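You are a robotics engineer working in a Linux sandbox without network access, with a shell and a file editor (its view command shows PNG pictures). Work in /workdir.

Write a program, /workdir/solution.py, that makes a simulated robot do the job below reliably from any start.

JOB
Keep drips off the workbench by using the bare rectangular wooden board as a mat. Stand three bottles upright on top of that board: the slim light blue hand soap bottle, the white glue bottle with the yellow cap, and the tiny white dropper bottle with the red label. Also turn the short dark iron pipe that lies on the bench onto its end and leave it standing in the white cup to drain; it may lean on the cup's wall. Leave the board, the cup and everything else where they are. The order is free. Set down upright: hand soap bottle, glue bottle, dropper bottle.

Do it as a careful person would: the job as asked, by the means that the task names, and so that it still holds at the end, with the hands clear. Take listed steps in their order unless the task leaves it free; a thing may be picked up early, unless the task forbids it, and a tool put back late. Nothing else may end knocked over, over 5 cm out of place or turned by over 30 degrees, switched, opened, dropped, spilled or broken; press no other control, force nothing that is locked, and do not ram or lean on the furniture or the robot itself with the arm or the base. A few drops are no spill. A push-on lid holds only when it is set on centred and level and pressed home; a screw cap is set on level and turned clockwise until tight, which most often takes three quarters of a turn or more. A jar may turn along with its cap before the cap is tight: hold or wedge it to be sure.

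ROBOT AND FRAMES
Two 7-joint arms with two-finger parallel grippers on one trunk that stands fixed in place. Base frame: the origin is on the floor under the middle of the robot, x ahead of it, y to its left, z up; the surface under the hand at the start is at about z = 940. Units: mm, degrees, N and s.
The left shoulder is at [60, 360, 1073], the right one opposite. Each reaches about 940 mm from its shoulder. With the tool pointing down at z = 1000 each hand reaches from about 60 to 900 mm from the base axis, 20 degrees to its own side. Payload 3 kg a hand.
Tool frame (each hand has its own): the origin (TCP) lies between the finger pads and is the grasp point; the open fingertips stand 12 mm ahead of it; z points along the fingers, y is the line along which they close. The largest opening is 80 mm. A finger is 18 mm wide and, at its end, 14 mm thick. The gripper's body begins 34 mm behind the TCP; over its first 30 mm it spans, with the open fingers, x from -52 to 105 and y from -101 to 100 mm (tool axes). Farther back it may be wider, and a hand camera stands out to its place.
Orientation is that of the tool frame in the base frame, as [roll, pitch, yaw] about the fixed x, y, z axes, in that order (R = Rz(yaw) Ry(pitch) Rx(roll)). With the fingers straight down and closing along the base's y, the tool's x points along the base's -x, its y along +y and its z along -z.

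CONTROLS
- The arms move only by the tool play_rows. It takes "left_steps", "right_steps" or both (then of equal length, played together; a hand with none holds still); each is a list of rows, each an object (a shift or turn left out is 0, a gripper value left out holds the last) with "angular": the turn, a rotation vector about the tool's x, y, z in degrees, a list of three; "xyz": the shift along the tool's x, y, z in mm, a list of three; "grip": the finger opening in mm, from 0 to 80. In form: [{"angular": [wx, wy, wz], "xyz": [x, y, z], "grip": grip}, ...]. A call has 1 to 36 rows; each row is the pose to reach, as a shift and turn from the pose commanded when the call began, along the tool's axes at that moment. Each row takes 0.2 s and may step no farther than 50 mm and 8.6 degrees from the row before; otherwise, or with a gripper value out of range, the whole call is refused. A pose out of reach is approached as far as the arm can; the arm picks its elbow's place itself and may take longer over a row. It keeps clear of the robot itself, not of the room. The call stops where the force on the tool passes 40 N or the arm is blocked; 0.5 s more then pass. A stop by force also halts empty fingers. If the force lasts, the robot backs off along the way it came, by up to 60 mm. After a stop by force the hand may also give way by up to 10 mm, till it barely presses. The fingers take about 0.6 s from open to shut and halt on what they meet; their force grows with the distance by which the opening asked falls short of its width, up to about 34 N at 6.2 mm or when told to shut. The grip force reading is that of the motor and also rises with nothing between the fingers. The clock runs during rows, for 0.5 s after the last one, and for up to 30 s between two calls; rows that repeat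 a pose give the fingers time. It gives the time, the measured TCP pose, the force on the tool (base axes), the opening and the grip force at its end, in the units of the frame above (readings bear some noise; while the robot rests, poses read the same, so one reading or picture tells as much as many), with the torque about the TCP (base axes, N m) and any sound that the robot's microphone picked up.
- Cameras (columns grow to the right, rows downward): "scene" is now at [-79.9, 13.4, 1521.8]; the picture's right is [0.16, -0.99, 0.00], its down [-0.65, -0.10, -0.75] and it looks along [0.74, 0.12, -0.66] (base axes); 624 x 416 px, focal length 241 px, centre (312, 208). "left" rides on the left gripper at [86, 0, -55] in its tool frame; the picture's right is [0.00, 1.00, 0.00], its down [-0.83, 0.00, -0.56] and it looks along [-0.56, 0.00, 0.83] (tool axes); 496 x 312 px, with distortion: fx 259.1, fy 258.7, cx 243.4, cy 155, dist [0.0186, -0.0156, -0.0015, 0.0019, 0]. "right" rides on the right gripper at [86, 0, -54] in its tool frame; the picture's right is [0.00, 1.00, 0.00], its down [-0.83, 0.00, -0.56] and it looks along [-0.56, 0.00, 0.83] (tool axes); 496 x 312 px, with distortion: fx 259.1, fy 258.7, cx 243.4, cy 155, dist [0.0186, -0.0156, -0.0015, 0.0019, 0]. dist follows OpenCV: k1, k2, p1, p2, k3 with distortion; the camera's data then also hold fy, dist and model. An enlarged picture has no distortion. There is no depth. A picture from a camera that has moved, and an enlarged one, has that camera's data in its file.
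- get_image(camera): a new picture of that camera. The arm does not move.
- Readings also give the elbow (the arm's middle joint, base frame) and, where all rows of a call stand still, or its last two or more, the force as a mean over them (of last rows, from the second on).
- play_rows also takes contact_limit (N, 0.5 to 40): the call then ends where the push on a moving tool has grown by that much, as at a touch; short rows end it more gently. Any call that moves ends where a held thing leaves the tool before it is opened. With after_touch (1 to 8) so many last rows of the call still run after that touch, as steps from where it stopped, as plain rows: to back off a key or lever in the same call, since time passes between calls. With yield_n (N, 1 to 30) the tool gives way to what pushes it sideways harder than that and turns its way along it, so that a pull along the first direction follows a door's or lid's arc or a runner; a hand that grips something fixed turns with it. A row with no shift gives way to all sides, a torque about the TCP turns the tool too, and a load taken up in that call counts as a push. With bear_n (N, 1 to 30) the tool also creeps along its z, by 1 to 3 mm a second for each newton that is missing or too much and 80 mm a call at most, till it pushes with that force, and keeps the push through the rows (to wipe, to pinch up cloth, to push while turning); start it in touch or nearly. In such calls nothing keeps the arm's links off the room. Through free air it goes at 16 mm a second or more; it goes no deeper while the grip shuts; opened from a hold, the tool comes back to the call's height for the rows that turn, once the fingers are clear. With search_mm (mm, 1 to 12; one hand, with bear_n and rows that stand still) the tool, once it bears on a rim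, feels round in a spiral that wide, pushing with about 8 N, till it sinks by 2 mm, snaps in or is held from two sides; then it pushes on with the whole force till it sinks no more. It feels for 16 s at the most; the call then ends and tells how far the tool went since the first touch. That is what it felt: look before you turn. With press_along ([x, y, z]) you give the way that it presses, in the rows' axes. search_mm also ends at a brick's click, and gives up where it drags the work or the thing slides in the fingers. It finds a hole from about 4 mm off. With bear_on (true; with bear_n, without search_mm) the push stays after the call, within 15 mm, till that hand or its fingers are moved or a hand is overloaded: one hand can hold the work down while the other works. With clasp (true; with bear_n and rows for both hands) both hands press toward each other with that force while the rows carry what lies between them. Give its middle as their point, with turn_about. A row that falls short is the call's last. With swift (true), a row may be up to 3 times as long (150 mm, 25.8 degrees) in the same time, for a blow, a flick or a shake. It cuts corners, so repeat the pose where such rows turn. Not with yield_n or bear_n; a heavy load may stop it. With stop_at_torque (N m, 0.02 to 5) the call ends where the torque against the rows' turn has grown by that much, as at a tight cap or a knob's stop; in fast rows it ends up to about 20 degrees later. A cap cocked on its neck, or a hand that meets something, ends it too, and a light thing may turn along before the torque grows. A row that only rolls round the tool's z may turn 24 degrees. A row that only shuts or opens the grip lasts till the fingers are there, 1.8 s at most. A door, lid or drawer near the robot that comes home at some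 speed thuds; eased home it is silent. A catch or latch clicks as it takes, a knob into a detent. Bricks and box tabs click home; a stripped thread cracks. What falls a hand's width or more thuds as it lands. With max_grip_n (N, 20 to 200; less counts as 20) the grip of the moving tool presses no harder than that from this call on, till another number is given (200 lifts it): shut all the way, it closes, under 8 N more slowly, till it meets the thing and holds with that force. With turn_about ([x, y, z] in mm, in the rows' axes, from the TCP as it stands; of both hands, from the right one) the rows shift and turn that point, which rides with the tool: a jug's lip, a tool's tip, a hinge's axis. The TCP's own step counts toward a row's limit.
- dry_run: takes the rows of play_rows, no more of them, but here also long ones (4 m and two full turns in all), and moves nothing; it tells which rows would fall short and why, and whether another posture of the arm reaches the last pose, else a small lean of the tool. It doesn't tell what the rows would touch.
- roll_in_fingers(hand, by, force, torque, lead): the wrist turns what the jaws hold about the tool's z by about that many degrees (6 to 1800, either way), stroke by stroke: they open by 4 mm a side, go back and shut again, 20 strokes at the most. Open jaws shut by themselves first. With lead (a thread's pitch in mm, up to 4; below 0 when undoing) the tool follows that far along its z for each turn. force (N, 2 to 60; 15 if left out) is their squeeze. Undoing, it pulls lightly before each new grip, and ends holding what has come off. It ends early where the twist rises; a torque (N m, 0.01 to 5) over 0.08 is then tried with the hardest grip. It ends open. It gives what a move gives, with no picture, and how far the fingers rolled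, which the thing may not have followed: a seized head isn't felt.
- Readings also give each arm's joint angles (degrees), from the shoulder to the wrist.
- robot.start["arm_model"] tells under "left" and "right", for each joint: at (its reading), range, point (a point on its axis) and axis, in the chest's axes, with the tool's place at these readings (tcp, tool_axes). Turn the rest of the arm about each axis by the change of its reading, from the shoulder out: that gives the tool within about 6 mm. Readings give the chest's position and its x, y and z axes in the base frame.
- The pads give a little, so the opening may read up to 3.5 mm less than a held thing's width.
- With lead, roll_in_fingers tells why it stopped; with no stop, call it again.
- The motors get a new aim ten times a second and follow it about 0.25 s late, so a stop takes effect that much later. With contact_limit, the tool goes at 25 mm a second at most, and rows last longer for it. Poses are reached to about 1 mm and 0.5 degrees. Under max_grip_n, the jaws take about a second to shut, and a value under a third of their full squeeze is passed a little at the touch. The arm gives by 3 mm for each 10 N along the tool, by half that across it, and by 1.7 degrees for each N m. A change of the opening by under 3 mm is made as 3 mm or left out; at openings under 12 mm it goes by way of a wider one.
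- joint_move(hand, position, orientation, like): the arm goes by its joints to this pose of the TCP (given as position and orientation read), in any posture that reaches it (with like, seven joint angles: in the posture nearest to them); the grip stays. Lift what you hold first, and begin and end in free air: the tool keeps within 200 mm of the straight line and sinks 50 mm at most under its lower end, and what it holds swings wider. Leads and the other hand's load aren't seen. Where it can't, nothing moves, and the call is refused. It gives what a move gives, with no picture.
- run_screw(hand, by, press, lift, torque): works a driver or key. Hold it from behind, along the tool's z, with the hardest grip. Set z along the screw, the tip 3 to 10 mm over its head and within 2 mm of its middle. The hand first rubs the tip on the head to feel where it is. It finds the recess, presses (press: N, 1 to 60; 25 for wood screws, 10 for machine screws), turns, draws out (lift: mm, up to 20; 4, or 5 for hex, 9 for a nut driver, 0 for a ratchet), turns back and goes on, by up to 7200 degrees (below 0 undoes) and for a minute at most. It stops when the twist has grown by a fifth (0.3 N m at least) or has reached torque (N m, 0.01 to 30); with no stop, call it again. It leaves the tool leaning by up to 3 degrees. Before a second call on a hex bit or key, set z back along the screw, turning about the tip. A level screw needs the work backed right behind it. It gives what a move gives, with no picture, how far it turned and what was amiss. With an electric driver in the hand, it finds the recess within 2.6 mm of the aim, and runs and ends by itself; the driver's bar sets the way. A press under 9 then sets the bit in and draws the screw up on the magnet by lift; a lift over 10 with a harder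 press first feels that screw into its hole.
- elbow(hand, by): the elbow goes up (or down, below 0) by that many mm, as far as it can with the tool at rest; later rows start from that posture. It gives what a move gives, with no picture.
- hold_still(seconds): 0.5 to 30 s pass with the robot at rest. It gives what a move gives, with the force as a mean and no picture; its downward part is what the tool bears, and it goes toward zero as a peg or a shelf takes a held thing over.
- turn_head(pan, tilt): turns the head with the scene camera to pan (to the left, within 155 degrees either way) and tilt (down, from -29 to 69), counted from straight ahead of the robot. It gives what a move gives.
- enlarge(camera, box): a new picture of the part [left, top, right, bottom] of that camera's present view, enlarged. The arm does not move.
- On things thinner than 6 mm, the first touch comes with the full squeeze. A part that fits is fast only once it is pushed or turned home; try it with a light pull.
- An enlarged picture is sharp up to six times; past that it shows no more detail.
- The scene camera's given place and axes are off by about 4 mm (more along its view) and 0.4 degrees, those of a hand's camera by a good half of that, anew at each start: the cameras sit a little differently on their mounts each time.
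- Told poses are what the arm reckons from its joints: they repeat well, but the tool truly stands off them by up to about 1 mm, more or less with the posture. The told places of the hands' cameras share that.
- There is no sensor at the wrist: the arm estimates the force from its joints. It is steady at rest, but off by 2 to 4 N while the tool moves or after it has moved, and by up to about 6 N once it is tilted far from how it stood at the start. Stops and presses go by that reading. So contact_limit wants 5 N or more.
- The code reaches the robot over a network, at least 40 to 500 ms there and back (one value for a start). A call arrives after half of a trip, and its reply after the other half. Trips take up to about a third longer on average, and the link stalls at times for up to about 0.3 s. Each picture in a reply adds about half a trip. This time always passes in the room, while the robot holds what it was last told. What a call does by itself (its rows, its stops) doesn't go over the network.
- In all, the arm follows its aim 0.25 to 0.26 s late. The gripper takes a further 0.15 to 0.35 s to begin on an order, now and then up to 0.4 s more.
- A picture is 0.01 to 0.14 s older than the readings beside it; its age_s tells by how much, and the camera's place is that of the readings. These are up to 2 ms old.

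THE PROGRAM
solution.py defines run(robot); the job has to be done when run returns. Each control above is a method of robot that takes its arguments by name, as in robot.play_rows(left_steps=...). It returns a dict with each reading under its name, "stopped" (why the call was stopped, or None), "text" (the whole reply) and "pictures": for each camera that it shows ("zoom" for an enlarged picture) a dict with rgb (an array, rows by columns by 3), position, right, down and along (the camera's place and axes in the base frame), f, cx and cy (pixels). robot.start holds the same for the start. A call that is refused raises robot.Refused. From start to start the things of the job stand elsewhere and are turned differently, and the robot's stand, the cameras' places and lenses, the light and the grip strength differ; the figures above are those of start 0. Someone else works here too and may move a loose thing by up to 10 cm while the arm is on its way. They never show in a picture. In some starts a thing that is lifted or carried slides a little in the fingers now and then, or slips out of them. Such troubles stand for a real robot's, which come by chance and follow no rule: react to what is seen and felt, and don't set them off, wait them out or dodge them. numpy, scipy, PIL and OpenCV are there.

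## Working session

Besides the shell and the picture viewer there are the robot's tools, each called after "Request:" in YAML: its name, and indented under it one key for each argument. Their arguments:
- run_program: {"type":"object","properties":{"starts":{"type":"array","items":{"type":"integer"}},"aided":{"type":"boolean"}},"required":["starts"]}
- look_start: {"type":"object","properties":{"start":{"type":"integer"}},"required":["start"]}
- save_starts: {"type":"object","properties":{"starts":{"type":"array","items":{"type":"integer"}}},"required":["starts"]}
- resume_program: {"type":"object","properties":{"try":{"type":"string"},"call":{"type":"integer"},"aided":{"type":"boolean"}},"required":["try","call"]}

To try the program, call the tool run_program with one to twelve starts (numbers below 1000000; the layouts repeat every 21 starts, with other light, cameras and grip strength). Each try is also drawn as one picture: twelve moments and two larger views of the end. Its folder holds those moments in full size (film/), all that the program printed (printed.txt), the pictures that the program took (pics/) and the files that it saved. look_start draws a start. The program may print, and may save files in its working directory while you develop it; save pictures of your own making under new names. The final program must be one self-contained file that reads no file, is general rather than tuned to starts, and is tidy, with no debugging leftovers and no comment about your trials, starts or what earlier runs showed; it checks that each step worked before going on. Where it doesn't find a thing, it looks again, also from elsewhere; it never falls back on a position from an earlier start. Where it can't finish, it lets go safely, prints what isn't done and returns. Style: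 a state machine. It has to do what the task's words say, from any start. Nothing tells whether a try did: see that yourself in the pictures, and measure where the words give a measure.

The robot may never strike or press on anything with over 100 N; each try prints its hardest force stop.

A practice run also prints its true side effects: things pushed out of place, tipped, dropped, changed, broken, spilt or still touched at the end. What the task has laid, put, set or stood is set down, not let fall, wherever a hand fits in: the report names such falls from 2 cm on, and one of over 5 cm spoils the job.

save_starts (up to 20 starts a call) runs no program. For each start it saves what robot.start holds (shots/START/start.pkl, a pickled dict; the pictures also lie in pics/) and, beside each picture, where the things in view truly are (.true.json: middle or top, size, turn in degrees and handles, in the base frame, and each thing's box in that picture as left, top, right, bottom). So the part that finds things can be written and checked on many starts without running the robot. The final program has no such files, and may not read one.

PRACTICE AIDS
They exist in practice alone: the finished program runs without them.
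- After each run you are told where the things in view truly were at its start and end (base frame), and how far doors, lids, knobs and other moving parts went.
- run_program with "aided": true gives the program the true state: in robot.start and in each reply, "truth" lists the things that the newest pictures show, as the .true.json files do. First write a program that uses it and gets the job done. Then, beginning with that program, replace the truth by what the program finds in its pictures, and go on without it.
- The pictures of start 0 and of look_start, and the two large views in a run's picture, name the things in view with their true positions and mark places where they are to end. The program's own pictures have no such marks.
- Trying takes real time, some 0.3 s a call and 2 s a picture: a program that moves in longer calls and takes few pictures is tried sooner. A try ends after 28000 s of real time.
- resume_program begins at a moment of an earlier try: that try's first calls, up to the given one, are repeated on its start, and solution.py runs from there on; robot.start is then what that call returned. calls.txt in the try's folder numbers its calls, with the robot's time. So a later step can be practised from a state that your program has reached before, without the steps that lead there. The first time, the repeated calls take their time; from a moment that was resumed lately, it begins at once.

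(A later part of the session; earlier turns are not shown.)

```bash
cd /workdir && cat src/c_find.py
```

```text
# ------------------------------------------------------------- finding things

# Tones are the logarithms of lightness, of red over green and of green over blue.
WOOD_TONE = np.array([0.0, 0.11, 0.26], np.float32)
TONE_BLUR = np.array([0.3, 0.05, 0.08], np.float32)
COLOURS = {
    "white": ((-0.45, -0.06, -0.10), (9, 0.16, 0.17)),
    "grey": ((-9, -0.06, -0.10), (-0.15, 0.14, 0.19)),
    "black": ((-9, -0.08, -0.14), (-0.25, 0.15, 0.20)),
    "blue": ((-0.6, -0.32, -0.40), (9, -0.01, -0.02)),
    "red": ((-1.0, 0.19, -0.15), (9, 9, 0.25)),
    "yellow": ((-0.6, 0.02, 0.60), (9, 0.35, 9)),
}


def tones(view):
    rgb = cv2.GaussianBlur(view.rgb.astype(np.float32), (0, 0), 0.6) + 10
    return np.log(np.dstack([rgb.mean(-1), rgb[..., 0] / rgb[..., 1], rgb[..., 1] / rgb[..., 2]]))


def colour_cast(views):
    """How one camera tints the bench's wood."""
    return np.median(np.concatenate([tones(v)[np.abs(v.surface - BENCH_Z) < 5] for v in views]), 0) - WOOD_TONE


def sort_colours(view, cast):
    """Gives the view a map for each colour, with the light measured on the wood nearby."""
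    tone = tones(view) - cast
    wood = np.float32((np.abs(tone - WOOD_TONE)[..., 1:] < TONE_BLUR[1:] * 1.4).all(-1) & (view.open > 0))
    light = np.percentile(tone[wood > 0, 0], 60) if wood.mean() > 0.02 else 0
    near, count = (cv2.GaussianBlur(image, (0, 0), 14) for image in (tone[..., 0] * wood, wood))
    view.tones = tone / TONE_BLUR
    tone[..., 0] -= (near + 0.05 * light) / (count + 0.05)
    for name, (low, high) in COLOURS.items():
        within = (np.minimum(tone - np.float32(low), np.float32(high) - tone) / TONE_BLUR).min(-1)
        view.colours[name] = np.uint8(255 * np.clip(within + 0.5, 0, 1))


@functools.cache
def probes(shape, gap):
    """For each band, rows of points: well inside the outline, just inside it and just outside it.

    Their coordinates are: along the axis, toward the camera, sideways, and toward the rim in the outline.
    """
    bands = []
    for low, high, colour in shape.bands:
        points = []
        for height, side in grid(np.linspace(low, high, max(4, int((high - low) / 14)))[1:-1], (-1, 1)):
            radius = shape.radius_at(height)
            across = (radius / 4, max(radius - gap, radius / 3), radius + gap)
            points.append([(height, np.sqrt(max(radius ** 2 - x ** 2, 0)), side * x, 0) for x in across])
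        for end, way in ((0, -1), (shape.length, 1)):
            for cos, sin, _ in heading(np.array([-55.0, -20, 20, 55])) if end in (low, high) else ():
                outs = 0.7 * gap * np.array([-1.3, -1, 1])
                points.append([(end + way * out, 0, radius * sin, -way * radius * cos)
                               for out, radius in zip(outs, shape.radius_at(end) + outs)])
        bands.append((colour, np.array(points, np.float32).swapaxes(0, 1)))
    return bands


def evidence(shape, feet, axes, views, gap):
    """For each band and place: how like the shape it looks, how much was seen, and how solid the stereo found it.

    A band must have its colour, end at an edge and not go on beyond it.
    """
    bands = probes(shape, gap)
    sums = np.zeros((len(bands), 6, len(feet)))
    for view in views:
        sight = unit(view.place - feet - axes * shape.length / 2)
        side = np.cross(axes, sight)
        front = np.cross(unit(side), axes)
        basis = np.stack([axes, front, unit(side), front * np.sign((axes * sight).sum(1, keepdims=True))], 1)
        for total, (colour, local) in zip(sums, bands):
            points = feet[:, None] + local.reshape(-1, 4) @ basis
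            samples = view.read(colour, points)
            shown, seen, surface, *tone = samples.T.reshape(6, 3, -1, len(feet))
            ahead = surface - points[..., 2].T.reshape(surface.shape)
            weight = ((seen > 0.99) & (ahead < 25)).all(0) * np.linalg.norm(side, axis=1)
            contrast = np.minimum(np.sqrt(sum((part[1] - part[2]) ** 2 for part in tone)) / 2, 1)
            parts = (1, shown[:2].mean(0), contrast, shown[2], surface[0] > 0, np.abs(ahead[0]) < 10)
            total += [(part * weight).mean(0) for part in parts]
    seen, inside, edge, beyond, measured, solid = sums.swapaxes(0, 1)
    prior = 0.03 * len(views)
    inside, edge, beyond = ((part + prior * usual) / (seen + prior) for part, usual in ((inside, 0.4), (edge, 0.45), (beyond, 0.2)))
    return (0.02 + inside) * (0.02 + edge) * (1 - 0.9 * beyond) ** 2, seen, (solid + prior / 2) / (measured + prior)


def likeness(shape, feet, axes, views, gap):
    """From 0 to 1, how well a survey shows all of the shape at each of the places."""
    looks, _, solid = evidence(shape, feet, axes, views, gap)
    return np.exp(shape.shares @ np.log(looks)) * np.sqrt(shape.shares @ solid)


def placed(shape, middles, yaws, lying):
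    """Feet and axes of the shape with these middles."""
    axes = heading(yaws) if lying else np.tile(UP, (len(middles), 1))
    return middles - axes * shape.length / 2, axes


def refined(thing, views, reach):
    """The likeness and the thing at its best fit within reach of where it is thought to be."""
    shape, lying = thing.shape, not thing.upright
    best = np.r_[thing.middle, azimuth(thing.axis)]
    steps = np.linspace(-1, 1, 5)
    for gap, span in ((4.0, reach), (2.5, reach / 3), (2.0, reach / 8)):
        trials = best + span * grid(steps, steps, [0], steps if lying else [0])
        best = trials[likeness(shape, *placed(shape, trials[:, :3], trials[:, 3], lying), views, gap).argmax()]
    feet, axes = placed(shape, best[None, :3], best[None, 3], lying)
    return likeness(shape, feet, axes, views, 4.0)[0], Thing(shape, feet[0], axes[0])


def sightings(shape, lying, views, relief, front, board):
    """The few places within reach where the bench looks most like the shape, each with its likeness."""
    xy = relief.places()
    ground = np.where(board.inset(xy) > 0, Board.TOP, BENCH_Z)
    extent = 2 * shape.radius if lying else shape.length
    rise = (ndimage.maximum_filter(relief.heights, int(2.5 * shape.radius / CELL)) - ground) / extent
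    possible = (rise > 0.2) & (relief.heights < ground + extent + 30) & (np.indices(ground.shape).sum(0) % 2 == 0)
    possible &= (xy[..., 0] > front) & (xy[..., 0] < front + 460) & (np.abs(xy[..., 1]) < 620)
    colour = max(shape.bands, key=lambda band: band[1] - band[0])[2]
    shown, seen = np.zeros((2,) + ground.shape)
    for view, z in itertools.product(views, (BENCH_Z, Board.TOP)):
        shown += relief.sample(view, view.colours[colour], z + extent / 2) / 255 * (ground == z)
        seen += relief.sample(view, view.open, z + extent / 2) * (ground == z)
    middles = np.dstack([xy, ground + extent / 2])[possible & (seen > 1) & (shape.hollow | (shown > 0.2 * seen))]
    if not len(middles):
        return []
    yaws = np.arange(0, 180 if shape is PIPE else 360, 15.0) if lying else np.zeros(1)
    scores = np.array([likeness(shape, *placed(shape, middles, np.full(len(middles), yaw), lying), views[::1 + lying], 5.0)
                       for yaw in yaws])
    found = []
    for _ in range(3):
        turn, index = np.unravel_index(scores.argmax(), scores.shape)
        feet, axes = placed(shape, middles[[index]], yaws[[turn]], lying)
        found.append(refined(Thing(shape, feet[0], axes[0]), views, 6))
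        scores[:, np.linalg.norm(middles - middles[index], axis=1) < 40] = -1
    return found


def holds_pipe(cup, views):
    """Whether something in the cup's mouth is as dark as the pipe's bore from all sides."""
    mouth = grid(np.arange(-36, 37, 3), np.arange(-36, 37, 3), (92, 98, 103))
    mouth = cup.foot + mouth[np.hypot(mouth[:, 0], mouth[:, 1]) < 36]
    rim = cup.at(CUP.length) + CUP.radius * heading(np.arange(0, 360, 5.0))
    shades = []
    for view in views:
        _, seen, surface, light = view.read("black", np.concatenate([rim, mouth])[None])[0, :, :4].T
        if (seen > 0.99).all() and np.percentile(surface, 90) < BENCH_Z + 130:
            shades.append(TONE_BLUR[0] * (light[len(rim):] - np.percentile(light[:len(rim)], 75)))
    return bool(shades) and np.mean(shades, 0).min() < -1.75


def close_fits(thing, view, across, trials, gap):
    """How well one view bears the thing out after each trial: a shift across the view, one along it and a turn."""
    shape = thing.shape
    middles = thing.middle + trials[:, :2] @ np.array([across, np.cross(across, UP)])
    feet, axes = placed(shape, middles, azimuth(thing.axis) + trials[:, 2], not thing.upright)
    looks, seen, _ = evidence(shape, feet, axes, [view], gap)
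    return shape.shares @ (looks * seen) / (shape.shares @ seen + 0.02)


def seen_close(thing, view, across):
    """The thing as one close view shows it, corrected only across the view; None if it has been moved."""
    trials = grid(np.arange(-75, 76, 3), np.arange(-75, 76, 3), [0])
    fits = close_fits(thing, view, across, trials, 3.5)
    nearby = fits * (np.abs(trials) <= (9, 9, 0)).all(1)
    if nearby.max() < max(0.25, 0.62 * fits.max()):
        return None
    trials = trials[nearby.argmax()] + grid(np.arange(-3, 3.1, 0.5), (-2, 0, 2), [0] if thing.upright else np.arange(-6, 7, 1.5))
    shift, _, turn = trials[close_fits(thing, view, across, trials, 1.8).argmax()]
    return Thing(thing.shape, thing.foot + shift * across, thing.axis).turned(turn)


def cup_seen_close(cup, view):
    """The cup where one close view shows its white rim; None if it has been moved."""
    shifts = grid(np.arange(-30, 31), np.arange(-30, 31), [0])
    far_side = heading(azimuth(cup.foot - view.place) + np.arange(-120, 121, 6.0))
    inner, outer = (view.read("white", cup.at(CUP.length) + shifts[:, None] + radius * far_side)
                    for radius in (CUP.radius - 1.5, CUP.radius + 2))
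    seen = (inner[..., 1] > 0.99) & (outer[..., 1] > 0.99)
    edge = inner[..., 0] * np.clip((inner - outer)[..., 3:] @ np.array([1, -0.5, -1]) / 2, 0, 1)
    fits = (edge * seen).sum(1) / np.maximum(seen.sum(1), 20)
    shift = shifts[fits.argmax()]
    return Thing(CUP, cup.foot + shift) if fits.max() > 0.4 and np.linalg.norm(shift) < 12 else None


def find_board(relief):
    """The rectangle at the board's height with lower ground round it, or None."""
    top = np.clip(1.5 - np.abs(relief.heights - Board.TOP) / 6, 0, 1)
    low = np.clip((Board.TOP - 4 - relief.heights) / 12, 0, 1)
    around = CELL * (np.moveaxis(np.indices((71, 71)), 0, -1) - 35)
    best, found = 0.35, None
    for yaw in np.arange(0, 180, 1.5):
        inset = Board(np.zeros(2), yaw).inset(around)
        inside, outside = inset > 0, (inset <= 0) & (inset > -16)
        fit = cv2.filter2D(top, -1, inside / inside.sum()) ** 2 * cv2.filter2D(low, -1, outside / outside.sum())
        if fit.max() > best:
            best, found = fit.max(), Board(relief.places().reshape(-1, 2)[fit.argmax()], yaw)
    return found


def with_hidden_parts(heights):
    """Tall things are seen only in part: bridges their gaps, makes their sides steep and adds their backs and tops."""
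    high = ndimage.grey_closing(np.where(heights > BENCH_Z + 200, heights, BENCH_Z), (3, 19))
    level = (high > BENCH_Z) & (ndimage.morphological_gradient(high, (1, 5)) < 14)
    flat_tops = ndimage.maximum_filter(np.where(ndimage.binary_opening(level, np.ones((2, 30))), high, BENCH_Z), 21)
    spires = ndimage.binary_opening(heights > np.maximum(flat_tops + 14, BENCH_Z + 200), np.ones((3, 3)))
    heights = np.maximum(heights, high)
    heights = np.where(heights > BENCH_Z + 100, ndimage.maximum_filter(heights, (11, 3)), heights)
    fronts = np.where(heights > BENCH_Z + 130, ndimage.grey_opening(heights, (3, 9)), BENCH_Z)
    fall = 0.3 * CELL * np.arange(len(heights))[:, None]
    heights = np.maximum(heights, np.maximum.accumulate(fronts + fall) - fall)
    return np.where(ndimage.maximum_filter(spires, 7), BENCH_Z + 600, heights)


def clutter_map(relief, views, front, board, things):
    """The heights of all that is no part of the job."""
    clutter = HeightMap(relief.origin, relief.heights)
    clutter.fuse(views, leave_out=things)
    xy, heights = clutter.places(), clutter.heights
    heights[xy[..., 0] < front + 10] = BENCH_Z
    # The stereo smears the height of a thing over the plain wood next to it.
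    heights[(board.inset(xy) > -24) & (heights < Board.TOP + 14)] = BENCH_Z
    for thing in things:
        axis = thing.at(np.linspace(0, thing.shape.length, 20))
        beside = np.min([np.linalg.norm(xy - point[:2], axis=-1) for point in axis], 0) - thing.shape.radius
        heights[(beside < 4) | (beside < 45) & (heights < thing.foot[2] + thing.shape.radius + 10)] = BENCH_Z
    clutter.heights = with_hidden_parts(ndimage.grey_opening(heights, (2, 2)))
    return clutter


def find_things(views, relief, front, board, before):
    """The job's things by their shapes.

    A sighting counts for more where the thing was left before; a faint one will do where the bench was bare before.
    """
    things = {}
    for shape in (CUP, SOAP, GLUE, DROPPER, PIPE):
        found = [sighting for lying in (False, True)[:2 - shape.hollow]
                 for sighting in sightings(shape, lying, views, relief, front, board)]
        if before and shape in before.things:
            score, thing = refined(before.things[shape], views, 9)
            found.append((1.3 * score, thing))
        found = [(score / (0.42 if shape is PIPE else 0.2 if thing.upright else 0.31), thing) for score, thing in found
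                 if all(other.distance(thing.middle) > 8 and not encloses(other, thing) for other in things.values())]
        if shape is PIPE and CUP in things and holds_pipe(things[CUP], views):
            found.append((1.2, Thing(PIPE, things[CUP].at(CUP_FLOOR))))
        if before and all(score <= 1 for score, _ in found):
            found = [(score * (1 + before.was_bare(thing) ** 2), thing) for score, thing in found]
        score, thing = max(found, key=lambda sighting: sighting[0], default=(0, None))
        if score > 1:
            things[shape] = thing
    return things


def encloses(cup, thing):
    return cup.shape is CUP and np.linalg.norm((thing.middle - cup.foot)[:2]) < CUP.radius


def read_bench(views, near, before):
    """The world as a survey shows it, or None without the board; before is the world known so far, if any."""
    relief = HeightMap(np.array([near, -700.0]), np.zeros((170, 350), np.float32))
    relief.fuse(views)
    front, board = relief.front_edge(views), find_board(relief)
    if board is None:
        return None
    things = find_things(views, relief, front, board, before)
    world = World(clutter_map(relief, views, front, board, things.values()), front, board, things)
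    if before and len(things) < len(WORK) + 1:
        world.bare = before.bare
    return world
```

```bash
cd /workdir && cat src/d_plan.py
```

```text
# ------------------------------------------------------------------ planning

FAR = 100.0
MIN_CLEARANCE = 4.0
APPROACH = 70.0
LIFT = 34.0
TRAVEL_Z = 1310.0
SLIDE_ALLOWANCE = 24.0
GRASP_DEPTH = 25.0


def distance_field(heights):
    """For each level and cell, the distance to the nearest column."""
    reach = int(FAR / CELL)
    squares = np.full((LEVELS + 2 * reach,) + heights.shape, FAR ** 2, np.float32)
    rises = (CELL * np.arange(reach, dtype=np.float32))[:, None, None]
    for level in range(LEVELS + reach):
        empty = (heights < BENCH_Z + CELL * max(level, 3)).astype(np.uint8)
        flat = np.minimum(cv2.distanceTransform(empty, cv2.DIST_L2, 5), reach) * np.float32(CELL)
        np.minimum(squares[level:level + reach], flat ** 2 + rises ** 2, out=squares[level:level + reach])
    return np.sqrt(squares[:-reach])


class World:
    """What is known of the bench: the job's things, and all else as a height map."""

    def __init__(self, clutter, front, board, things):
        self.clutter, self.front, self.board, self.things = clutter, front, board, things
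        self.distances = distance_field(clutter.heights)
        self.bare = clutter.heights < BENCH_Z + 10

    def was_bare(self, thing):
        """The share of the thing's place that was free of clutter when all the job's things were last seen."""
        return self.bare[self.clutter.cells(thing.at(np.linspace(5, thing.shape.length - 5, 10)))].mean()

    def keeping(self, shapes):
        """The same world with only these of the job's things in it."""
        world = copy.copy(self)
        world.things = {shape: thing for shape, thing in self.things.items() if shape in shapes}
        return world

    def slimmed(self):
        """The same world with the clutter a little thinner, for a thing that is too hemmed in to get at otherwise."""
        world = copy.copy(self)
        world.clutter = HeightMap(self.clutter.origin, ndimage.grey_erosion(self.clutter.heights, (3, 3)))
        world.distances = distance_field(world.clutter.heights)
        return world

    def merged(self, without):
        """The same world with the job's things, but for these, raised into the height map: quicker to search."""
        xy, heights = self.clutter.places(), self.clutter.heights
        for thing in (thing for shape, thing in self.things.items() if shape not in without):
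            for height in np.linspace(0, thing.shape.length, 20):
                centre, radius = thing.at(height), thing.shape.radius_at(height)
                top = centre[2] + radius * np.hypot(*thing.axis[:2]) + 2
                heights = np.where(np.linalg.norm(xy - centre[:2], axis=-1) < radius + 2, np.maximum(heights, top), heights)
        world = self.keeping(())
        world.distances = distance_field(heights)
        return world

    def gaps(self, poses, points, without=()):
        """For each pose of the tool, the least clearance of points that ride with it."""
        parts = np.array_split(poses, len(poses) // 300 + 1)
        return np.concatenate([self.clearance(to_base(part, points), without).min(1) for part in parts])

    def clearance(self, points, without=()):
        """Distance from each point to the nearest thing that it must not touch."""
        level = np.clip(np.rint((points[..., 2] - BENCH_Z) / CELL).astype(int), 0, len(self.distances) - 1)
        gap = self.distances[(level,) + self.clutter.cells(points)]
        # High above the back of the bench nothing has been surveyed.
        gap = np.minimum(gap, np.maximum(self.front + 510 - points[..., 0], BENCH_Z + 230 - points[..., 2]))
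        if "bench" not in without:
            gap = np.minimum(gap, 5 * (points[..., 2] - BENCH_Z))
        if "board" not in without:
            gap = np.minimum(gap, 2 * self.board.distance(points))
        for shape, thing in self.things.items():
            if shape not in without:
                gap = np.minimum(gap, thing.distance(points))
        return gap


def risk(clearance):
    """The cost of passing this close to something."""
    return np.where(clearance < MIN_CLEARANCE, np.inf, 20 * np.exp(-np.maximum(clearance, 0) / 9))


def dislike(poses, tried, alike):
    """The cost of poses that differ by less than alike from ones that have been tried."""
    return sum(8 * (np.abs(poses - pose).max(-1) < alike) for pose in tried)


@dataclass
class Grasp:
    hand: str
    pose: np.ndarray
    held: Thing
    opening: float
    cost: float

    @property
    def slant(self):
        """The tool's tilt at which the held thing stands upright."""
        return np.degrees(np.arctan2(-self.held.axis[0], -self.held.axis[2]))

    def poses_for(self, spots, yaws, lying=False):
        """Tool poses that stand the held thing on the spots, or lay it there as it lay."""
        poses = np.column_stack([spots, yaws, np.full(len(spots), self.pose[4] if lying else self.slant)])
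        if lying:
            return shifted(poses, self.held.shape.radius * UP - tool_axes(poses) @ self.held.middle)
        return shifted(poses, -tool_axes(poses) @ self.held.foot)


@dataclass
class SetDown:
    pose: np.ndarray
    rise: float
    opening: float
    cost: float

    @property
    def above(self):
        return shifted(self.pose, self.rise * UP)


def spread_out(downs):
    """The best few of the set-downs, no two of them alike."""
    kept = []
    for down in downs:
        if len(kept) < 4 and all(np.abs(down.pose - other.pose).max() > 70 for other in kept):
            kept.append(down)
    return kept


@dataclass
class Move:
    """A grasp and a set-down: on the "board", in the "cup", on its "end" on the bench, or lying in the "open"."""
    grasp: Grasp
    goal: str
    down: SetDown
    cost: float

    @property
    def poses(self):
        return np.r_[self.grasp.pose, self.down.pose]


@dataclass
class Room:
    """Balls that an arm and its hand will fill later. The room for taking a lying thing has to be kept free."""
    centres: np.ndarray
    radii: np.ndarray
    kept_free: bool

    def crowding(self, thing):
        """The cost of having the thing where it is."""
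        gap = (thing.distance(self.centres) - self.radii).min()
        return np.inf if self.kept_free and gap < 12 else risk(max(gap, MIN_CLEARANCE))


class Planner:
    """Chooses grasps, set-down poses and paths that keep clear of the world."""

    def __init__(self, world, arms, shunned=(), reserved=()):
        self.world, self.arms, self.shunned, self.reserved = world, arms, shunned, reserved
        self.free_spots = functools.cache(self.free_spots)

    @staticmethod
    def yaws(hand, step=15.0):
        return SIDE[hand] * np.arange(-255.0, 106.0, step)

    def link_gap(self, hand, joints, without):
        centres, radii = self.arms[hand].links(joints)
        over_bench = np.where(centres[..., 0] > self.world.front - radii, centres[..., 2] - BENCH_Z, FAR)
        return (np.minimum(self.world.clearance(centres, without + ("bench", "board")), over_bench) - radii).min(1)

    def arm_cost(self, hand, poses, without):
        arm = self.arms[hand]
        cost = np.full(len(poses), np.inf)
        flange = poses[:, :3] - 207 * tool_axes(poses)[..., 2]
        near = np.linalg.norm(flange - arm.shoulder, axis=1) < 810
        if near.any():
            joints, miss = arm.solve(poses[near])
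            cost[near] = arm.strain(joints, miss) + risk(self.link_gap(hand, joints, without))
        return cost + np.maximum(-arm.side * poses[:, 1] - 100, 0) / 25

    def visit_cost(self, hand, poses, opening, rise, without):
        """The cost of coming to each pose along the fingers, and of rising from it."""
        points = hand_points(opening)
        stations = [poses, shifted(poses, rise * UP), backed(poses, APPROACH),
                    shifted(poses, rise / 2 * UP), backed(poses, APPROACH / 2)]
        arm, gap = self.arm_cost(hand, poses, without), np.full(len(poses), FAR)
        for station in stations:
            alive = np.isfinite(arm) & (gap >= MIN_CLEARANCE)
            gap[alive] = np.minimum(gap[alive], self.world.gaps(station[alive], points, without))
        for station in stations[1:3]:
            alive = np.isfinite(arm) & (gap >= MIN_CLEARANCE)
            arm[alive] = np.maximum(arm[alive], self.arm_cost(hand, station[alive], without))
        return arm + risk(gap) + np.abs(poses[:, 3]) / 250

    def upright_grasps(self, hand, thing, fine):
        """Poses that take an upright thing near its top, and how poor a hold each is."""
        if thing.shape is PIPE:
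            depths, tilts = [GRASP_DEPTH], np.arange(-20, 21, 10)
        elif fine:
            depths, tilts = GRASP_DEPTH - np.array([0, 7, 14]), np.arange(-80, 81, 5)
        else:
            depths, tilts = [GRASP_DEPTH], np.arange(-60, 61, 10)
        depth, short, yaw, tilt = grid(depths, (0, 3.5, 7) if fine else (0,), self.yaws(hand, 7.5 if fine else 15), tilts).T
        poses = np.column_stack([thing.at(thing.shape.length - depth), yaw, tilt])
        poses = shifted(poses, -(short * np.sign(tilt))[:, None] * heading(yaw))
        return poses, (tilt / 35) ** 2 + (GRASP_DEPTH - depth) / 5 + short

    def lying_grasps(self, hand, thing, keep_lying):
        """Poses that take a lying thing across, and how poor a hold each is."""
        shape = thing.shape
        if keep_lying:
            heights = shape.length * np.array([0.3, 0.5, 0.7])
        else:
            heights = (70, 85) if shape is PIPE else shape.heights[1] - np.array([12, 24])
        turns = azimuth(thing.axis) + 180.0 * np.arange(-2, 3)
        height, yaw, tilt = grid(heights, turns[np.abs(SIDE[hand] * turns + 75) <= 195], np.arange(-45, 46, 5)).T
        poses = np.column_stack([thing.at(height), yaw, tilt])
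        fingertip = 12 * np.cos(np.radians(tilt)) + 9 * np.abs(np.sin(np.radians(tilt)))
        poses[:, 2] += np.maximum(1, fingertip + 2.5 - shape.radius)
        cost = np.abs(height - shape.length / 2) / 40
        if keep_lying:
            return poses, cost + (tilt / 45) ** 2
        slant = np.abs(tilt + np.where(heading(yaw) @ thing.axis > 0, 90, -90))
        cost += (slant / 50) ** 4 / (1 if shape is PIPE else 4)
        return poses[slant < 91], cost[slant < 91]

    def grasps(self, hand, thing, fine, keep_lying):
        """All clear grasps of the thing, the best first."""
        shape, found = thing.shape, []
        if thing.upright:
            variants = [(thing, 0)]
        elif keep_lying:
            variants = [(thing.turned(skew), abs(skew)) for skew in ((-24, -12, 0, 12, 24) if fine else (0,))]
        else:
            variants = [(thing, 0)] + [(thing.reversed(), 0)] * (shape is PIPE)
        for variant, skew in variants:
            poses, cost = self.upright_grasps(hand, thing, fine) if thing.upright else self.lying_grasps(hand, variant, keep_lying)
            width = 2 * (min(shape.radius, 12.6) if thing.upright else shape.radius)
            opening = width + (13 if fine else 24) + skew / 2
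            cost = cost + skew / 6 + self.visit_cost(hand, poses, opening, 90, (shape,))
            poses, cost = poses[np.isfinite(cost)], cost[np.isfinite(cost)]
            cost += risk(1.5 * np.array([variant.in_tool(pose).distance(HAND_POINTS).min() for pose in poses])) / 4
            cost += dislike(poses, self.shunned, 12)
            found += [Grasp(hand, pose, variant.in_tool(pose), opening, c) for pose, c in zip(poses, cost) if np.isfinite(c)]
        return sorted(found, key=lambda grasp: grasp.cost)

    def rated(self, grasp, spots, cost, rise, lying=False, opening=None):
        """The clear ways to set the held thing down at the spots, the best first."""
        shape, yaws = grasp.held.shape, self.yaws(grasp.hand)
        opening = opening or grasp.opening
        poses = grasp.poses_for(np.repeat(spots, len(yaws), 0), np.tile(yaws, len(spots)), lying)
        cost = np.repeat(cost, len(yaws)) + self.visit_cost(grasp.hand, poses, opening, rise, (shape,))
        cost += risk(self.world.gaps(poses, grasp.held.points(), (shape, "bench", "board")))
        cost += np.abs(poses[:, 3] - grasp.pose[3]) / 200
        return [SetDown(poses[i], rise, opening, cost[i]) for i in np.argsort(cost) if np.isfinite(cost[i])]

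    def crowding(self, shape, spots):
        """The cost of standing the shape on each spot, for the moves that are still to come."""
        return np.array([sum(room.crowding(Thing(shape, spot)) for room in self.reserved) for spot in spots])

    def on_board(self, grasp):
        shape = grasp.held.shape
        spots = self.world.board.on_top(grid((-60, 0, 60), (-31, 31)))
        # Corners leave the most room, and a short bottle is easier to reach in front of tall ones.
        cost = np.array([0, 0, 1, 1, 0, 0]) + (1 if shape is DROPPER else -1) * (spots[:, 0] - spots[:, 0].mean()) / 80
        cost += 1 - SIDE[grasp.hand] * (spots[:, 1] - spots[:, 1].mean()) / 100
        for thing in self.world.things.values():
            if thing.shape is not shape:
                cost += risk(thing.distance(spots + 10 * UP) - 20)
        return self.rated(grasp, spots, cost + self.crowding(shape, spots), 40)

    def in_cup(self, grasp):
        floor = self.world.things[CUP].at(CUP_FLOOR)
        return self.rated(grasp, floor[None], np.zeros(1), CUP.length + 35, opening=2 * PIPE.radius + 7)

    def free_spots(self, taker, shape):
        """Open places on the bench or the board, and the cost for the taker of reaching down to each."""
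        board = self.world.board
        spots = grid(self.world.front + np.arange(70, 330, 40), np.arange(-480, 481, 40), [BENCH_Z])
        spots = np.concatenate([spots, board.on_top(grid((-65, -30, 30, 65), (-35, 0, 35)))])
        raised = spots[:, 2] > BENCH_Z
        room = np.minimum(self.world.clearance(spots + 10 * UP, (shape, "bench", "board")),
                          np.where(raised, 60, -board.inset(spots)))
        usable = (room > 45) & (spots[:, 0] >= self.world.front + 70)
        spots, room = spots[usable], room[usable]
        options = grid(np.arange(len(spots)), SIDE[taker] * np.array([30, -15, -60]), (0, 10))
        tops = spots[options[:, 0].astype(int)] + (shape.length - GRASP_DEPTH) * UP
        cost = self.visit_cost(taker, np.column_stack([tops, options[:, 1:]]), 50, 90, (shape,)) + options[:, 2] / 10
        return spots, cost.reshape(len(spots), 6).min(1) + risk(room / 3)

    def on_bench(self, grasp, taker, lying):
        """Set-downs at an open place where the taker can get the thing."""
        spots, cost = self.free_spots(taker, grasp.held.shape)
        cost = cost + np.linalg.norm(spots - grasp.pose[:3], axis=1) / 70
        if grasp.held.shape is not PIPE:
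            cost += self.crowding(grasp.held.shape, spots)
        if lying:
            cost += risk(self.world.clearance(spots + 50 * UP, (grasp.held.shape, "bench", "board")) / 6)
            cost[spots[:, 2] > BENCH_Z] = np.inf
        best = [i for i in np.argsort(cost)[:14] if np.isfinite(cost[i])]
        return self.rated(grasp, spots[best], cost[best], 40, lying) if best else []

    def set_downs(self, grasp, goal):
        if goal == "board":
            return self.on_board(grasp)
        if goal == "cup":
            return self.in_cup(grasp)
        if goal == "open":
            return self.on_bench(grasp, grasp.hand, True)
        home = self.world.things[CUP] if grasp.held.shape is PIPE else self.world.board
        return self.on_bench(grasp, self.hands_for(home)[0], False)

    @staticmethod
    def hands_for(thing):
        return sorted(HANDS, key=lambda hand: -SIDE[hand] * thing.middle[1])

    def moves_to(self, hand, thing, goal):
        found = []
        for fine in (False, True):
            downs = {}
            for grasp in self.grasps(hand, thing, fine, goal == "open"):
                kind = (round(grasp.slant), round(float(grasp.held.foot @ grasp.held.axis) / 10))
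                if kind not in downs and len(downs) < 16 and all(grasp.cost < move.cost + 2 for move in found):
                    downs[kind] = spread_out(self.set_downs(grasp, goal))
                found += [Move(grasp, goal, down, grasp.cost + down.cost) for down in downs.get(kind, [])]
            if any(move.grasp.cost < 10 for move in found):
                break
        return found

    def moves(self, shape, detour=False):
        """The ways to bring the thing a step nearer to where it belongs, or else to an open place; the best first."""
        thing, found = self.world.things[shape], []
        if detour:
            goal = "end" if thing.upright else "open"
        else:
            goal = "board" if shape is not PIPE else "cup" if thing.upright else "end"
        for hand in self.hands_for(self.world.things[CUP] if goal == "cup" else thing):
            found += self.moves_to(hand, thing, goal)
            if any(move.cost < 22 for move in found):
                break
        return sorted(found, key=lambda move: move.cost)

    def best_move(self, shape):
        moves = self.moves(shape) or self.moves(shape, detour=True)
        return moves[0] if moves else None

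    def room_at(self, hand, pose, kept_free):
        arm = self.arms[hand]
        centres, radii = arm.links(arm.solve(pose[None])[0])
        points = to_base(np.array([pose, backed(pose, APPROACH), shifted(pose, LIFT * UP)]), hand_points(60)).reshape(-1, 3)
        return Room(np.concatenate([centres[0], points]), np.r_[radii, np.zeros(len(points))], kept_free)

    def rooms_for(self, move):
        """The room that a move needs at its grasp, and at a set-down that is only a step on the way."""
        grasp = move.grasp
        rooms = [self.room_at(grasp.hand, grasp.pose, not self.world.things[grasp.held.shape].upright)]
        return rooms if move.goal == "board" else rooms + [self.room_at(grasp.hand, move.down.pose, False)]

    def fall_cost(self, middles, shape):
        """How bad a fall from each place would be: from high up, beside other things or at the bench's edge."""
        ground = np.where(self.world.board.inset(middles) > 0, Board.TOP, BENCH_Z)
        landings = np.column_stack([middles[:, :2], np.full(len(middles), BENCH_Z + 60)])
        room = self.world.clearance(landings, (shape, "bench", "board"))
        from_edge = middles[:, 0] - self.world.front
        return (middles[:, 2] - ground) / 25 + 8 * np.exp(-room / 50) + np.maximum(90 - from_edge, 0) ** 2 / 600

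    def passing_cost(self, hand, poses, opening, load, ends):
        """The cost of passing through each pose; where a path ends, it may be tight.

        A load is kept low and over open ground, in case it slips; an empty hand is kept above the loose things.
        """
        points, without = hand_points(opening)[::2], ()
        cost = np.maximum(BENCH_Z + 250 - poses[:, 2], 0) / 100
        if load is not None:
            points, without = np.concatenate([points, load.points(SLIDE_ALLOWANCE)]), (load.shape,)
            cost = self.fall_cost(to_base(poses, load.middle[None])[:, 0], load.shape)
        gap = self.world.merged(without).gaps(poses, points)
        cost += risk(np.where(ends, np.maximum(gap, MIN_CLEARANCE), gap))
        clear = np.isfinite(cost)
        cost[clear] += self.arm_cost(hand, poses[clear], without) / 2
        return cost

    def route(self, hand, start, goal, opening, load=None):
        """The poses from above start to above goal on the cheapest way through a lattice of detours, or None."""
        line = sampled([start, (start + goal) / 2, goal], 20, 8)
        aside = heading(azimuth(goal - start) + 90)
        sideways, levels = np.arange(-200, 201, 20.0), np.arange(min(start[2], goal[2]), TRAVEL_Z + 30, 20)
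        middle = len(sideways) // 2
        station, offset, level = grid(np.arange(len(line)), sideways, levels).T
        poses = shifted(line[station.astype(int)], offset[:, None] * aside)
        poses[:, 2] = level
        steps_to_end = np.minimum(station, len(line) - 1 - station)
        for end, pose in ((0, start), (len(line) - 1, goal)):
            poses[station == end, 2] = np.maximum(level[station == end], pose[2])
        usable = np.abs(offset) <= 20 * steps_to_end
        costs = np.full(len(poses), np.inf)
        costs[usable] = self.passing_cost(hand, poses[usable], opening, load, steps_to_end[usable] == 0)
        costs, poses = costs.reshape(len(line), len(sideways), -1), poses.reshape(len(line), len(sideways), -1, 5)
        for end, pose in ((0, start), (-1, goal)):
            costs[end, middle] += np.where(levels > pose[2] - 20, np.abs(levels - pose[2]) / 100, np.inf)
        steps = grid((-1, 0, 1), (-1, 0, 1)).astype(int)
        total, choices = costs[0], []
        for cost in costs[1:]:
            padded = np.pad(total, 1, constant_values=np.inf)
            options = np.array([np.roll(padded, -step, (0, 1))[1:-1, 1:-1] + 0.5 * np.linalg.norm(step) for step in steps])
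            total = options.min(0) + cost
            choices.append(options.argmin(0))
        if np.isinf(total[middle]).all():
            return None
        nodes = [np.array([middle, total[middle].argmin()])]
        for choice in choices[::-1]:
            nodes.insert(0, nodes[0] + steps[choice[tuple(nodes[0])]])
        return [layer[tuple(node)] for layer, node in zip(poses, nodes)]

    def carrying_route(self, grasp, start, down):
        return self.route(grasp.hand, start, down.above, 2 * grasp.held.shape.radius, grasp.held)

    def carried(self, moves):
        """Yields the best few moves with their carrying routes; a route that has to go high counts against its move."""
        tried, routed = [], []
        for _ in range(min(len(moves), 10)):
            move = min(moves, key=lambda move: move.cost + dislike(move.poses, tried, 40))
            tried.append(move.poses)
            way = self.carrying_route(move.grasp, shifted(move.grasp.pose, LIFT * UP), move.down)
            if way:
                hop = max(pose[2] for pose in way) - max(move.grasp.pose[2] + LIFT, move.down.above[2])
                if hop < 45 and not routed:
                    yield move, way
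                else:
                    routed.append((move.cost + hop / 15, move, way))
        yield from (entry[1:] for entry in sorted(routed, key=lambda entry: entry[0]))


def next_moves(world, arms, shapes, shunned):
    """Lists of moves, one a thing: first for the things that the others hinder little, at last the detours.

    Short and lying things are easier to handle before tall ones stand on the board: one of them leads, and
    what is near it comes next. A bottle that is in the way of a lying thing is moved, even from the board.
    """
    lying = [shape for shape in shapes if not world.things[shape].upright]
    shapes = sorted(shapes, key=lambda shape: world.things[shape].distance(world.things[(lying + shapes)[0]].middle))
    ideal = {shape: Planner(world.keeping((shape, CUP)), arms).best_move(shape) for shape in shapes}
    rooms = {shape: Planner(world, arms).rooms_for(move) for shape, move in ideal.items() if move}

    def moves(shape, detour=False):
        reserved = [room for other in rooms if other is not shape for room in rooms[other]]
        return Planner(world, arms, shunned, reserved).moves(shape, detour)

    hindered = []
    for shape in rooms:
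        found = moves(shape)
        hindrance = found[0].grasp.cost - ideal[shape].grasp.cost if found else np.inf
        if hindrance < 6:
            yield found
        else:
            hindered.append((hindrance, found))
    yield from (found for _, found in sorted(hindered, key=lambda entry: entry[0]))
    yield from (moves(shape, detour=True) for shape in lying)
    in_the_way = [shape for shape in BOTTLES if shape in world.things and shape not in lying
                  and any(np.isinf(needed[0].crowding(world.things[shape])) for needed in rooms.values())]
    yield from (moves(shape) for shape in in_the_way if shape not in shapes)
    yield from (moves(shape, detour=True) for shape in in_the_way)
    yield from (moves(shape, detour=True) for shape in shapes if shape not in lying + in_the_way)
```

```bash
cd /workdir && cat src/e_rig.py
```

```text
# -------------------------------------------------------------------- the rig

class Setback(Exception):
    """A step did not work."""


class Rig:
    """The robot's arms and cameras, in terms of poses and views."""

    def __init__(self, robot):
        self.robot = robot
        self.arms = {hand: ArmModel(hand, robot.start) for hand in HANDS}
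        self.poses = {hand: np.zeros(5) for hand in HANDS}
        self.mounts = {hand: np.zeros(6) for hand in HANDS}
        self.note(robot.start)

    def note(self, reading):
        self.reading = reading
        for hand in HANDS:
            position, axes = self.frame(hand)
            before = self.poses[hand][3]
            yaw = before + (azimuth(axes[:, 1]) - 90 - before + 180) % 360 - 180
            self.poses[hand] = np.r_[position, yaw, np.degrees(np.arctan2(-axes[2, 0], -axes[2, 2]))]

    def frame(self, hand):
        turn = Rotation.from_euler("xyz", self.reading[f"{hand}_orientation"], degrees=True)
        return np.array(self.reading[f"{hand}_position"], float), turn.as_matrix()

    def width(self, hand):
        return self.reading[f"{hand}_grip_width"]

    def rows(self, hand, poses):
        position, axes = self.frame(hand)
        turns = Rotation.from_matrix(axes.T @ tool_axes(poses)).as_rotvec(degrees=True)
        return [{"xyz": shift.tolist(), "angular": turn.tolist()}
                for shift, turn in zip((poses[:, :3] - position) @ axes, turns)]

    def reaches(self, hand, path):
        """Whether the arm can go through these poses from where it is."""
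        return "fall short" not in self.robot.dry_run(**{f"{hand}_steps": self.rows(hand, np.array(path))})["text"]

    def play(self, lines, **options):
        """Plays the poses of each hand, one a row; gives the reason if that is stopped."""
        count = len(next(iter(lines.values())))
        turned = np.cumsum(np.max([np.linalg.norm(np.diff(line[:, 3:], axis=0, prepend=line[:1, 3:]), axis=1)
                                   for line in lines.values()], 0))
        call = np.floor(np.arange(count) / 35 + turned / 120)
        for number in np.unique(call):
            part = np.flatnonzero(call == number)
            part = np.append(part, part[-1])
            self.note(self.robot.play_rows(**{f"{hand}_steps": self.rows(hand, line[part]) for hand, line in lines.items()}, **options))
            if self.reading["stopped"]:
                return self.reading["stopped"]
            for hand, line in lines.items():
                miss = self.poses[hand] - line[part[-1]]
                if np.linalg.norm(miss[:3]) > 5 or np.linalg.norm(miss[3:]) > 2:
                    raise Setback(f"the {hand} hand fell short")
        return None

    def follow(self, hand, path, step, **options):
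        stopped = path and self.play({hand: sampled([self.poses[hand]] + path, step, 6)[1:]}, **options)
        if stopped:
            raise Setback(stopped)

    def move_both(self, goals):
        count = max(len(sampled([self.poses[hand], goals[hand]], 40, 6)) for hand in HANDS)
        stopped = self.play({hand: np.linspace(self.poses[hand], goals[hand], count)[1:] for hand in HANDS})
        if stopped:
            raise Setback(stopped)

    def unwind(self, hand):
        """Brings the arm back to its usual posture if it has drifted far from it."""
        usual = self.arms[hand].solve(self.poses[hand][None])[0][0]
        if np.abs(usual - self.reading[f"{hand}_joint angles"]).max() > 40:
            pose = {key: self.reading[f"{hand}_{key}"] for key in ("position", "orientation")}
            with contextlib.suppress(self.robot.Refused):
                self.note(self.robot.joint_move(hand=hand, like=usual.tolist(), **pose))

    def touch(self, hand, goal):
        """Creeps toward the goal; tells whether something was met before it."""
        return bool(self.play({hand: sampled([self.poses[hand], goal], 2.5, 1)[1:]}, contact_limit=5))

    def grip(self, hand, opening):
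        self.note(self.robot.play_rows(**{f"{hand}_steps": [{"grip": float(min(opening, 80))}, {}]}))

    def look(self, camera):
        """A new view, with the robot's own body masked."""
        view = View(camera, self.robot.get_image(camera=camera)["pictures"][camera])
        view.mount(self.mounts[camera])
        for hand in HANDS:
            for side in (1, -1):
                points = to_base(self.poses[hand], finger_points(self.width(hand), side))
                view.hide(points[:18])
                view.hide(points[12:])
            if hand != camera:
                view.hide(to_base(self.poses[hand], HAND_POINTS))
        return view
```

```bash
cd /workdir && cat src/f_job.py
```

```text
# ---------------------------------------------------------- the state machine

MAX_SURVEYS = 40
MAX_FRUITLESS = 5
MAX_SETBACKS = 6


def is_placed(world, shape):
    thing, cup = world.things.get(shape), world.things.get(CUP)
    if thing is None or not thing.upright:
        return False
    if shape is PIPE:
        return cup is not None and encloses(cup, thing)
    return thing.foot[2] > Board.TOP - 10 and world.board.inset(thing.foot) > shape.radius


def thinned(way):
    return way[:-1:len(way) // 12 + 1] + way[-1:]


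class Job:
    """Each state is a method that does one step, checks it and returns the next state.

    calibrate -> survey -> choose -> approach -> align -> take -> lift -> carry -> lower -> release -> withdraw,
    and from there to survey again, until choose finds nothing left to do. A setback leads to recover.
    """

    def __init__(self, robot):
        self.rig = Rig(robot)
        self.near = rough_front(View("scene", robot.start["pictures"]["scene"]))
        self.casts = {}
        self.world = None
        self.surveys = self.fruitless = self.setbacks = 0
        self.failed_grasps, self.slid = [], []
        self.grasp = self.down = self.goal = self.way_in = self.way_over = self.way_out = None
        self.held_width = None

    def run(self):
        state = self.calibrate
        while state is not None:
            try:
                state = state()
            except (Setback, self.rig.robot.Refused) as setback:
                print(f"{state.__name__}: {setback}")
                self.setbacks += 1
                state = self.recover if self.setbacks < MAX_SETBACKS else self.finish

    # ---- helpers

    @property
    def hand(self):
        return self.grasp.hand

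    @property
    def shape(self):
        return self.grasp.held.shape

    @property
    def pose(self):
        return self.rig.poses[self.hand]

    @property
    def holding(self):
        return self.held_width is not None and 8 < self.rig.width(self.hand) < 2 * self.shape.radius + 6

    def check_hold(self):
        if not self.holding:
            raise Setback(f"the {self.shape.name} is not in the fingers")

    def rest_pose(self, hand):
        return np.array([max(self.near + 60, 350), SIDE[hand] * 430, TRAVEL_Z, 0, 5.0])

    def scan(self, stations):
        """Views from both hands at each station: x, a shift in y, yaw and tilt."""
        views = {hand: [] for hand in HANDS}
        for x, shift, yaw, tilt in stations:
            self.rig.move_both({hand: np.array([x, SIDE[hand] * 255 - 10 + shift, TRAVEL_Z, yaw, tilt]) for hand in HANDS})
            for hand in HANDS:
                views[hand].append(self.rig.look(hand))
        return views

    def close_view(self):
        view = self.rig.look(self.hand)
        sort_colours(view, self.casts[self.hand])
        return view

    def travel(self, way, goal, step):
        for leg in (way[:1], way[1:], [goal]):
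            self.rig.follow(self.hand, leg, step)

    def adopt(self, moves):
        """Takes up the best of the moves for which there is a clear way that the arm can follow."""
        planner = Planner(self.world, self.rig.arms)
        for move, way_over in planner.carried(moves):
            grasp, down = move.grasp, move.down
            ready = backed(grasp.pose, APPROACH)
            way_in = planner.route(grasp.hand, self.rig.poses[grasp.hand], ready, grasp.opening)
            if way_in and self.rig.reaches(grasp.hand, thinned(way_in) + [ready, grasp.pose] + thinned(way_over)
                                           + [down.pose, backed(down.pose, APPROACH)]):
                self.grasp, self.down, self.goal, self.way_in, self.way_over = grasp, down, move.goal, way_in, way_over
                return True
        return False

    def turn_back(self):
        """Makes the place where the thing was taken the goal."""
        self.goal, self.down = "back", SetDown(self.grasp.pose, 40, self.grasp.opening, 0)

    # ---- states

    def calibrate(self):
        """Measures how each hand camera sits on its mount."""
        x = min(self.near + 180, 590)
        views = self.scan([(x - 60, -60, 0, 5), (x - 60, 60, -50, 0), (x + 40, 60, 0, 20), (x - 40, 0, 0, -15),
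                           (x, -60, 50, 0), (x + 40, -60, 0, 5)])
        for hand in HANDS:
            self.rig.mounts[hand] = mounting_error(views[hand], self.near + 70)
        return self.survey

    def survey(self):
        """Maps the bench and finds the things, which also checks what has been set down.

        After a survey that led to nothing, the next one looks from other places.
        """
        self.grasp = None
        aside = (0, 45, -55, 15, -25)[self.fruitless % 5]
        self.surveys += 1
        self.fruitless += 1
        for hand in HANDS:
            self.rig.unwind(hand)
        rows = np.linspace(self.near + 60, min(self.near + 300, 660), 4)
        views = self.scan([(x, aside + shift * (-1) ** row, 0, 5) for row, x in enumerate(rows) for shift in (-110, 0, 110)])
        self.rig.move_both({hand: self.rest_pose(hand) for hand in HANDS})
        for hand in HANDS:
            measure_surfaces(views[hand])
        for hand in HANDS:
            self.casts[hand] = colour_cast(views[hand])
            for view in views[hand]:
                sort_colours(view, self.casts[hand])
        self.world = read_bench(views["left"] + views["right"], self.near, self.world)
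        self.setbacks = 0
        return self.choose

    def choose(self):
        """Picks the next move; while a thing is missing, it looks again first."""
        if self.world is not None:
            if self.fruitless > 2:
                self.world = self.world.slimmed()
            left = [shape for shape in WORK if not is_placed(self.world, shape)]
            if not left or self.surveys >= MAX_SURVEYS:
                return self.finish
            found = [shape for shape in left if shape in self.world.things and (shape is not PIPE or CUP in self.world.things)]
            options = next_moves(self.world, self.rig.arms, found, self.failed_grasps)
            if (found == left or self.fruitless > 1) and any(map(self.adopt, options)):
                self.fruitless = 0
                return self.approach
        return self.survey if self.fruitless < MAX_FRUITLESS else self.finish

    def approach(self):
        self.way_out = []
        self.failed_grasps.append(self.grasp.pose.copy())
        self.rig.grip(self.hand, self.grasp.opening)
        self.travel(self.way_in, backed(self.grasp.pose, APPROACH), 40)
        return self.align

    def align(self):
        """Makes sure that the thing is still there, and aims at it."""
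        expected = self.world.things[self.shape]
        seen = seen_close(expected, self.close_view(), tool_axes(self.pose)[:, 1])
        if seen is None:
            raise Setback(f"the {self.shape.name} is not where it was")
        self.grasp.pose[:3] += seen.middle - expected.middle
        self.rig.follow(self.hand, [backed(self.grasp.pose, APPROACH)], 20)
        return self.take

    def take(self):
        self.way_out = [self.pose]
        self.rig.follow(self.hand, [self.grasp.pose], 5, contact_limit=9)
        self.rig.grip(self.hand, 0)
        self.held_width = self.rig.width(self.hand)
        self.check_hold()
        self.failed_grasps.pop()
        return self.lift

    def lift(self):
        """Raises the thing; one that slides in the fingers is put back, to be taken anew."""
        self.way_out = []
        start = self.pose
        for height, step in ((start[2] + LIFT, 10), (self.way_over[0][2], 25)):
            self.rig.follow(self.hand, [shifted(start, (height - start[2]) * UP)], step)
            self.check_hold()
            if abs(self.rig.width(self.hand) - self.held_width) > 0.6 and self.slid.count(self.shape) < 2:
                self.slid.append(self.shape)
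                self.turn_back()
                return self.lower
        return self.carry

    def carry(self):
        """Brings the thing over its goal; over the cup, makes sure that it is still there, and aims at it."""
        self.travel(self.way_over, self.down.above, 25)
        self.check_hold()
        if self.goal == "cup":
            view, expected = self.close_view(), self.world.things[CUP]
            view.hide(self.grasp.held.in_base(self.pose).points(SLIDE_ALLOWANCE))
            seen = cup_seen_close(expected, view)
            if seen is None:
                raise Setback("the cup is not where it was")
            self.down.pose[:3] += seen.foot - expected.foot
            self.rig.follow(self.hand, [self.down.above], 20)
        return self.lower

    def lower(self):
        """Lowers the thing until it rests: two touches at one height tell that it does."""
        height = np.inf
        for _ in range(6):
            if not self.rig.touch(self.hand, shifted(self.down.pose, -8 * UP)):
                raise Setback(f"nothing bears the {self.shape.name}")
            self.check_hold()
            height, before = self.pose[2], height
            if abs(height - before) < 2:
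                break
        if height > self.down.pose[2] + GRASP_DEPTH + 14:
            raise Setback(f"something is in the way of the {self.shape.name}")
        return self.release

    def release(self):
        self.way_out = [backed(self.pose, APPROACH)]
        self.world.things[self.shape] = self.grasp.held.in_base(self.down.pose)
        self.held_width = None
        self.rig.grip(self.hand, self.down.opening)
        if self.rig.width(self.hand) < self.down.opening - 5:
            raise Setback("the fingers did not open")
        return self.withdraw

    def withdraw(self):
        way_out, self.way_out = self.way_out, []
        self.rig.follow(self.hand, way_out, 15)
        rest = self.rest_pose(self.hand)
        way = Planner(self.world, self.rig.arms).route(self.hand, self.pose, rest, self.rig.width(self.hand))
        self.travel(way or [shifted(self.pose, 60 * UP), rest], rest, 40)
        self.rig.grip(self.hand, 80)
        return self.survey

    def recover(self):
        """Puts back what the hand still holds, or failing that sets it down below; then makes way for a new survey."""
        if self.grasp is None:
            return self.survey if self.fruitless < MAX_FRUITLESS else self.finish
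        if not self.holding:
            self.held_width = None
            if self.way_out:
                self.rig.grip(self.hand, self.grasp.opening)
            return self.withdraw
        if self.goal == "back":
            self.rig.touch(self.hand, shifted(self.pose, -300 * UP))
            return self.release
        self.turn_back()
        self.way_over = Planner(self.world, self.rig.arms).carrying_route(self.grasp, self.pose, self.down)
        return self.carry if self.way_over else self.recover

    def finish(self):
        left = [shape.name for shape in WORK if self.world is None or not is_placed(self.world, shape)]
        print("Not done: " + ", ".join(left) + "." if left else "Done.")
        return None


def run(robot):
    Job(robot).run()
```

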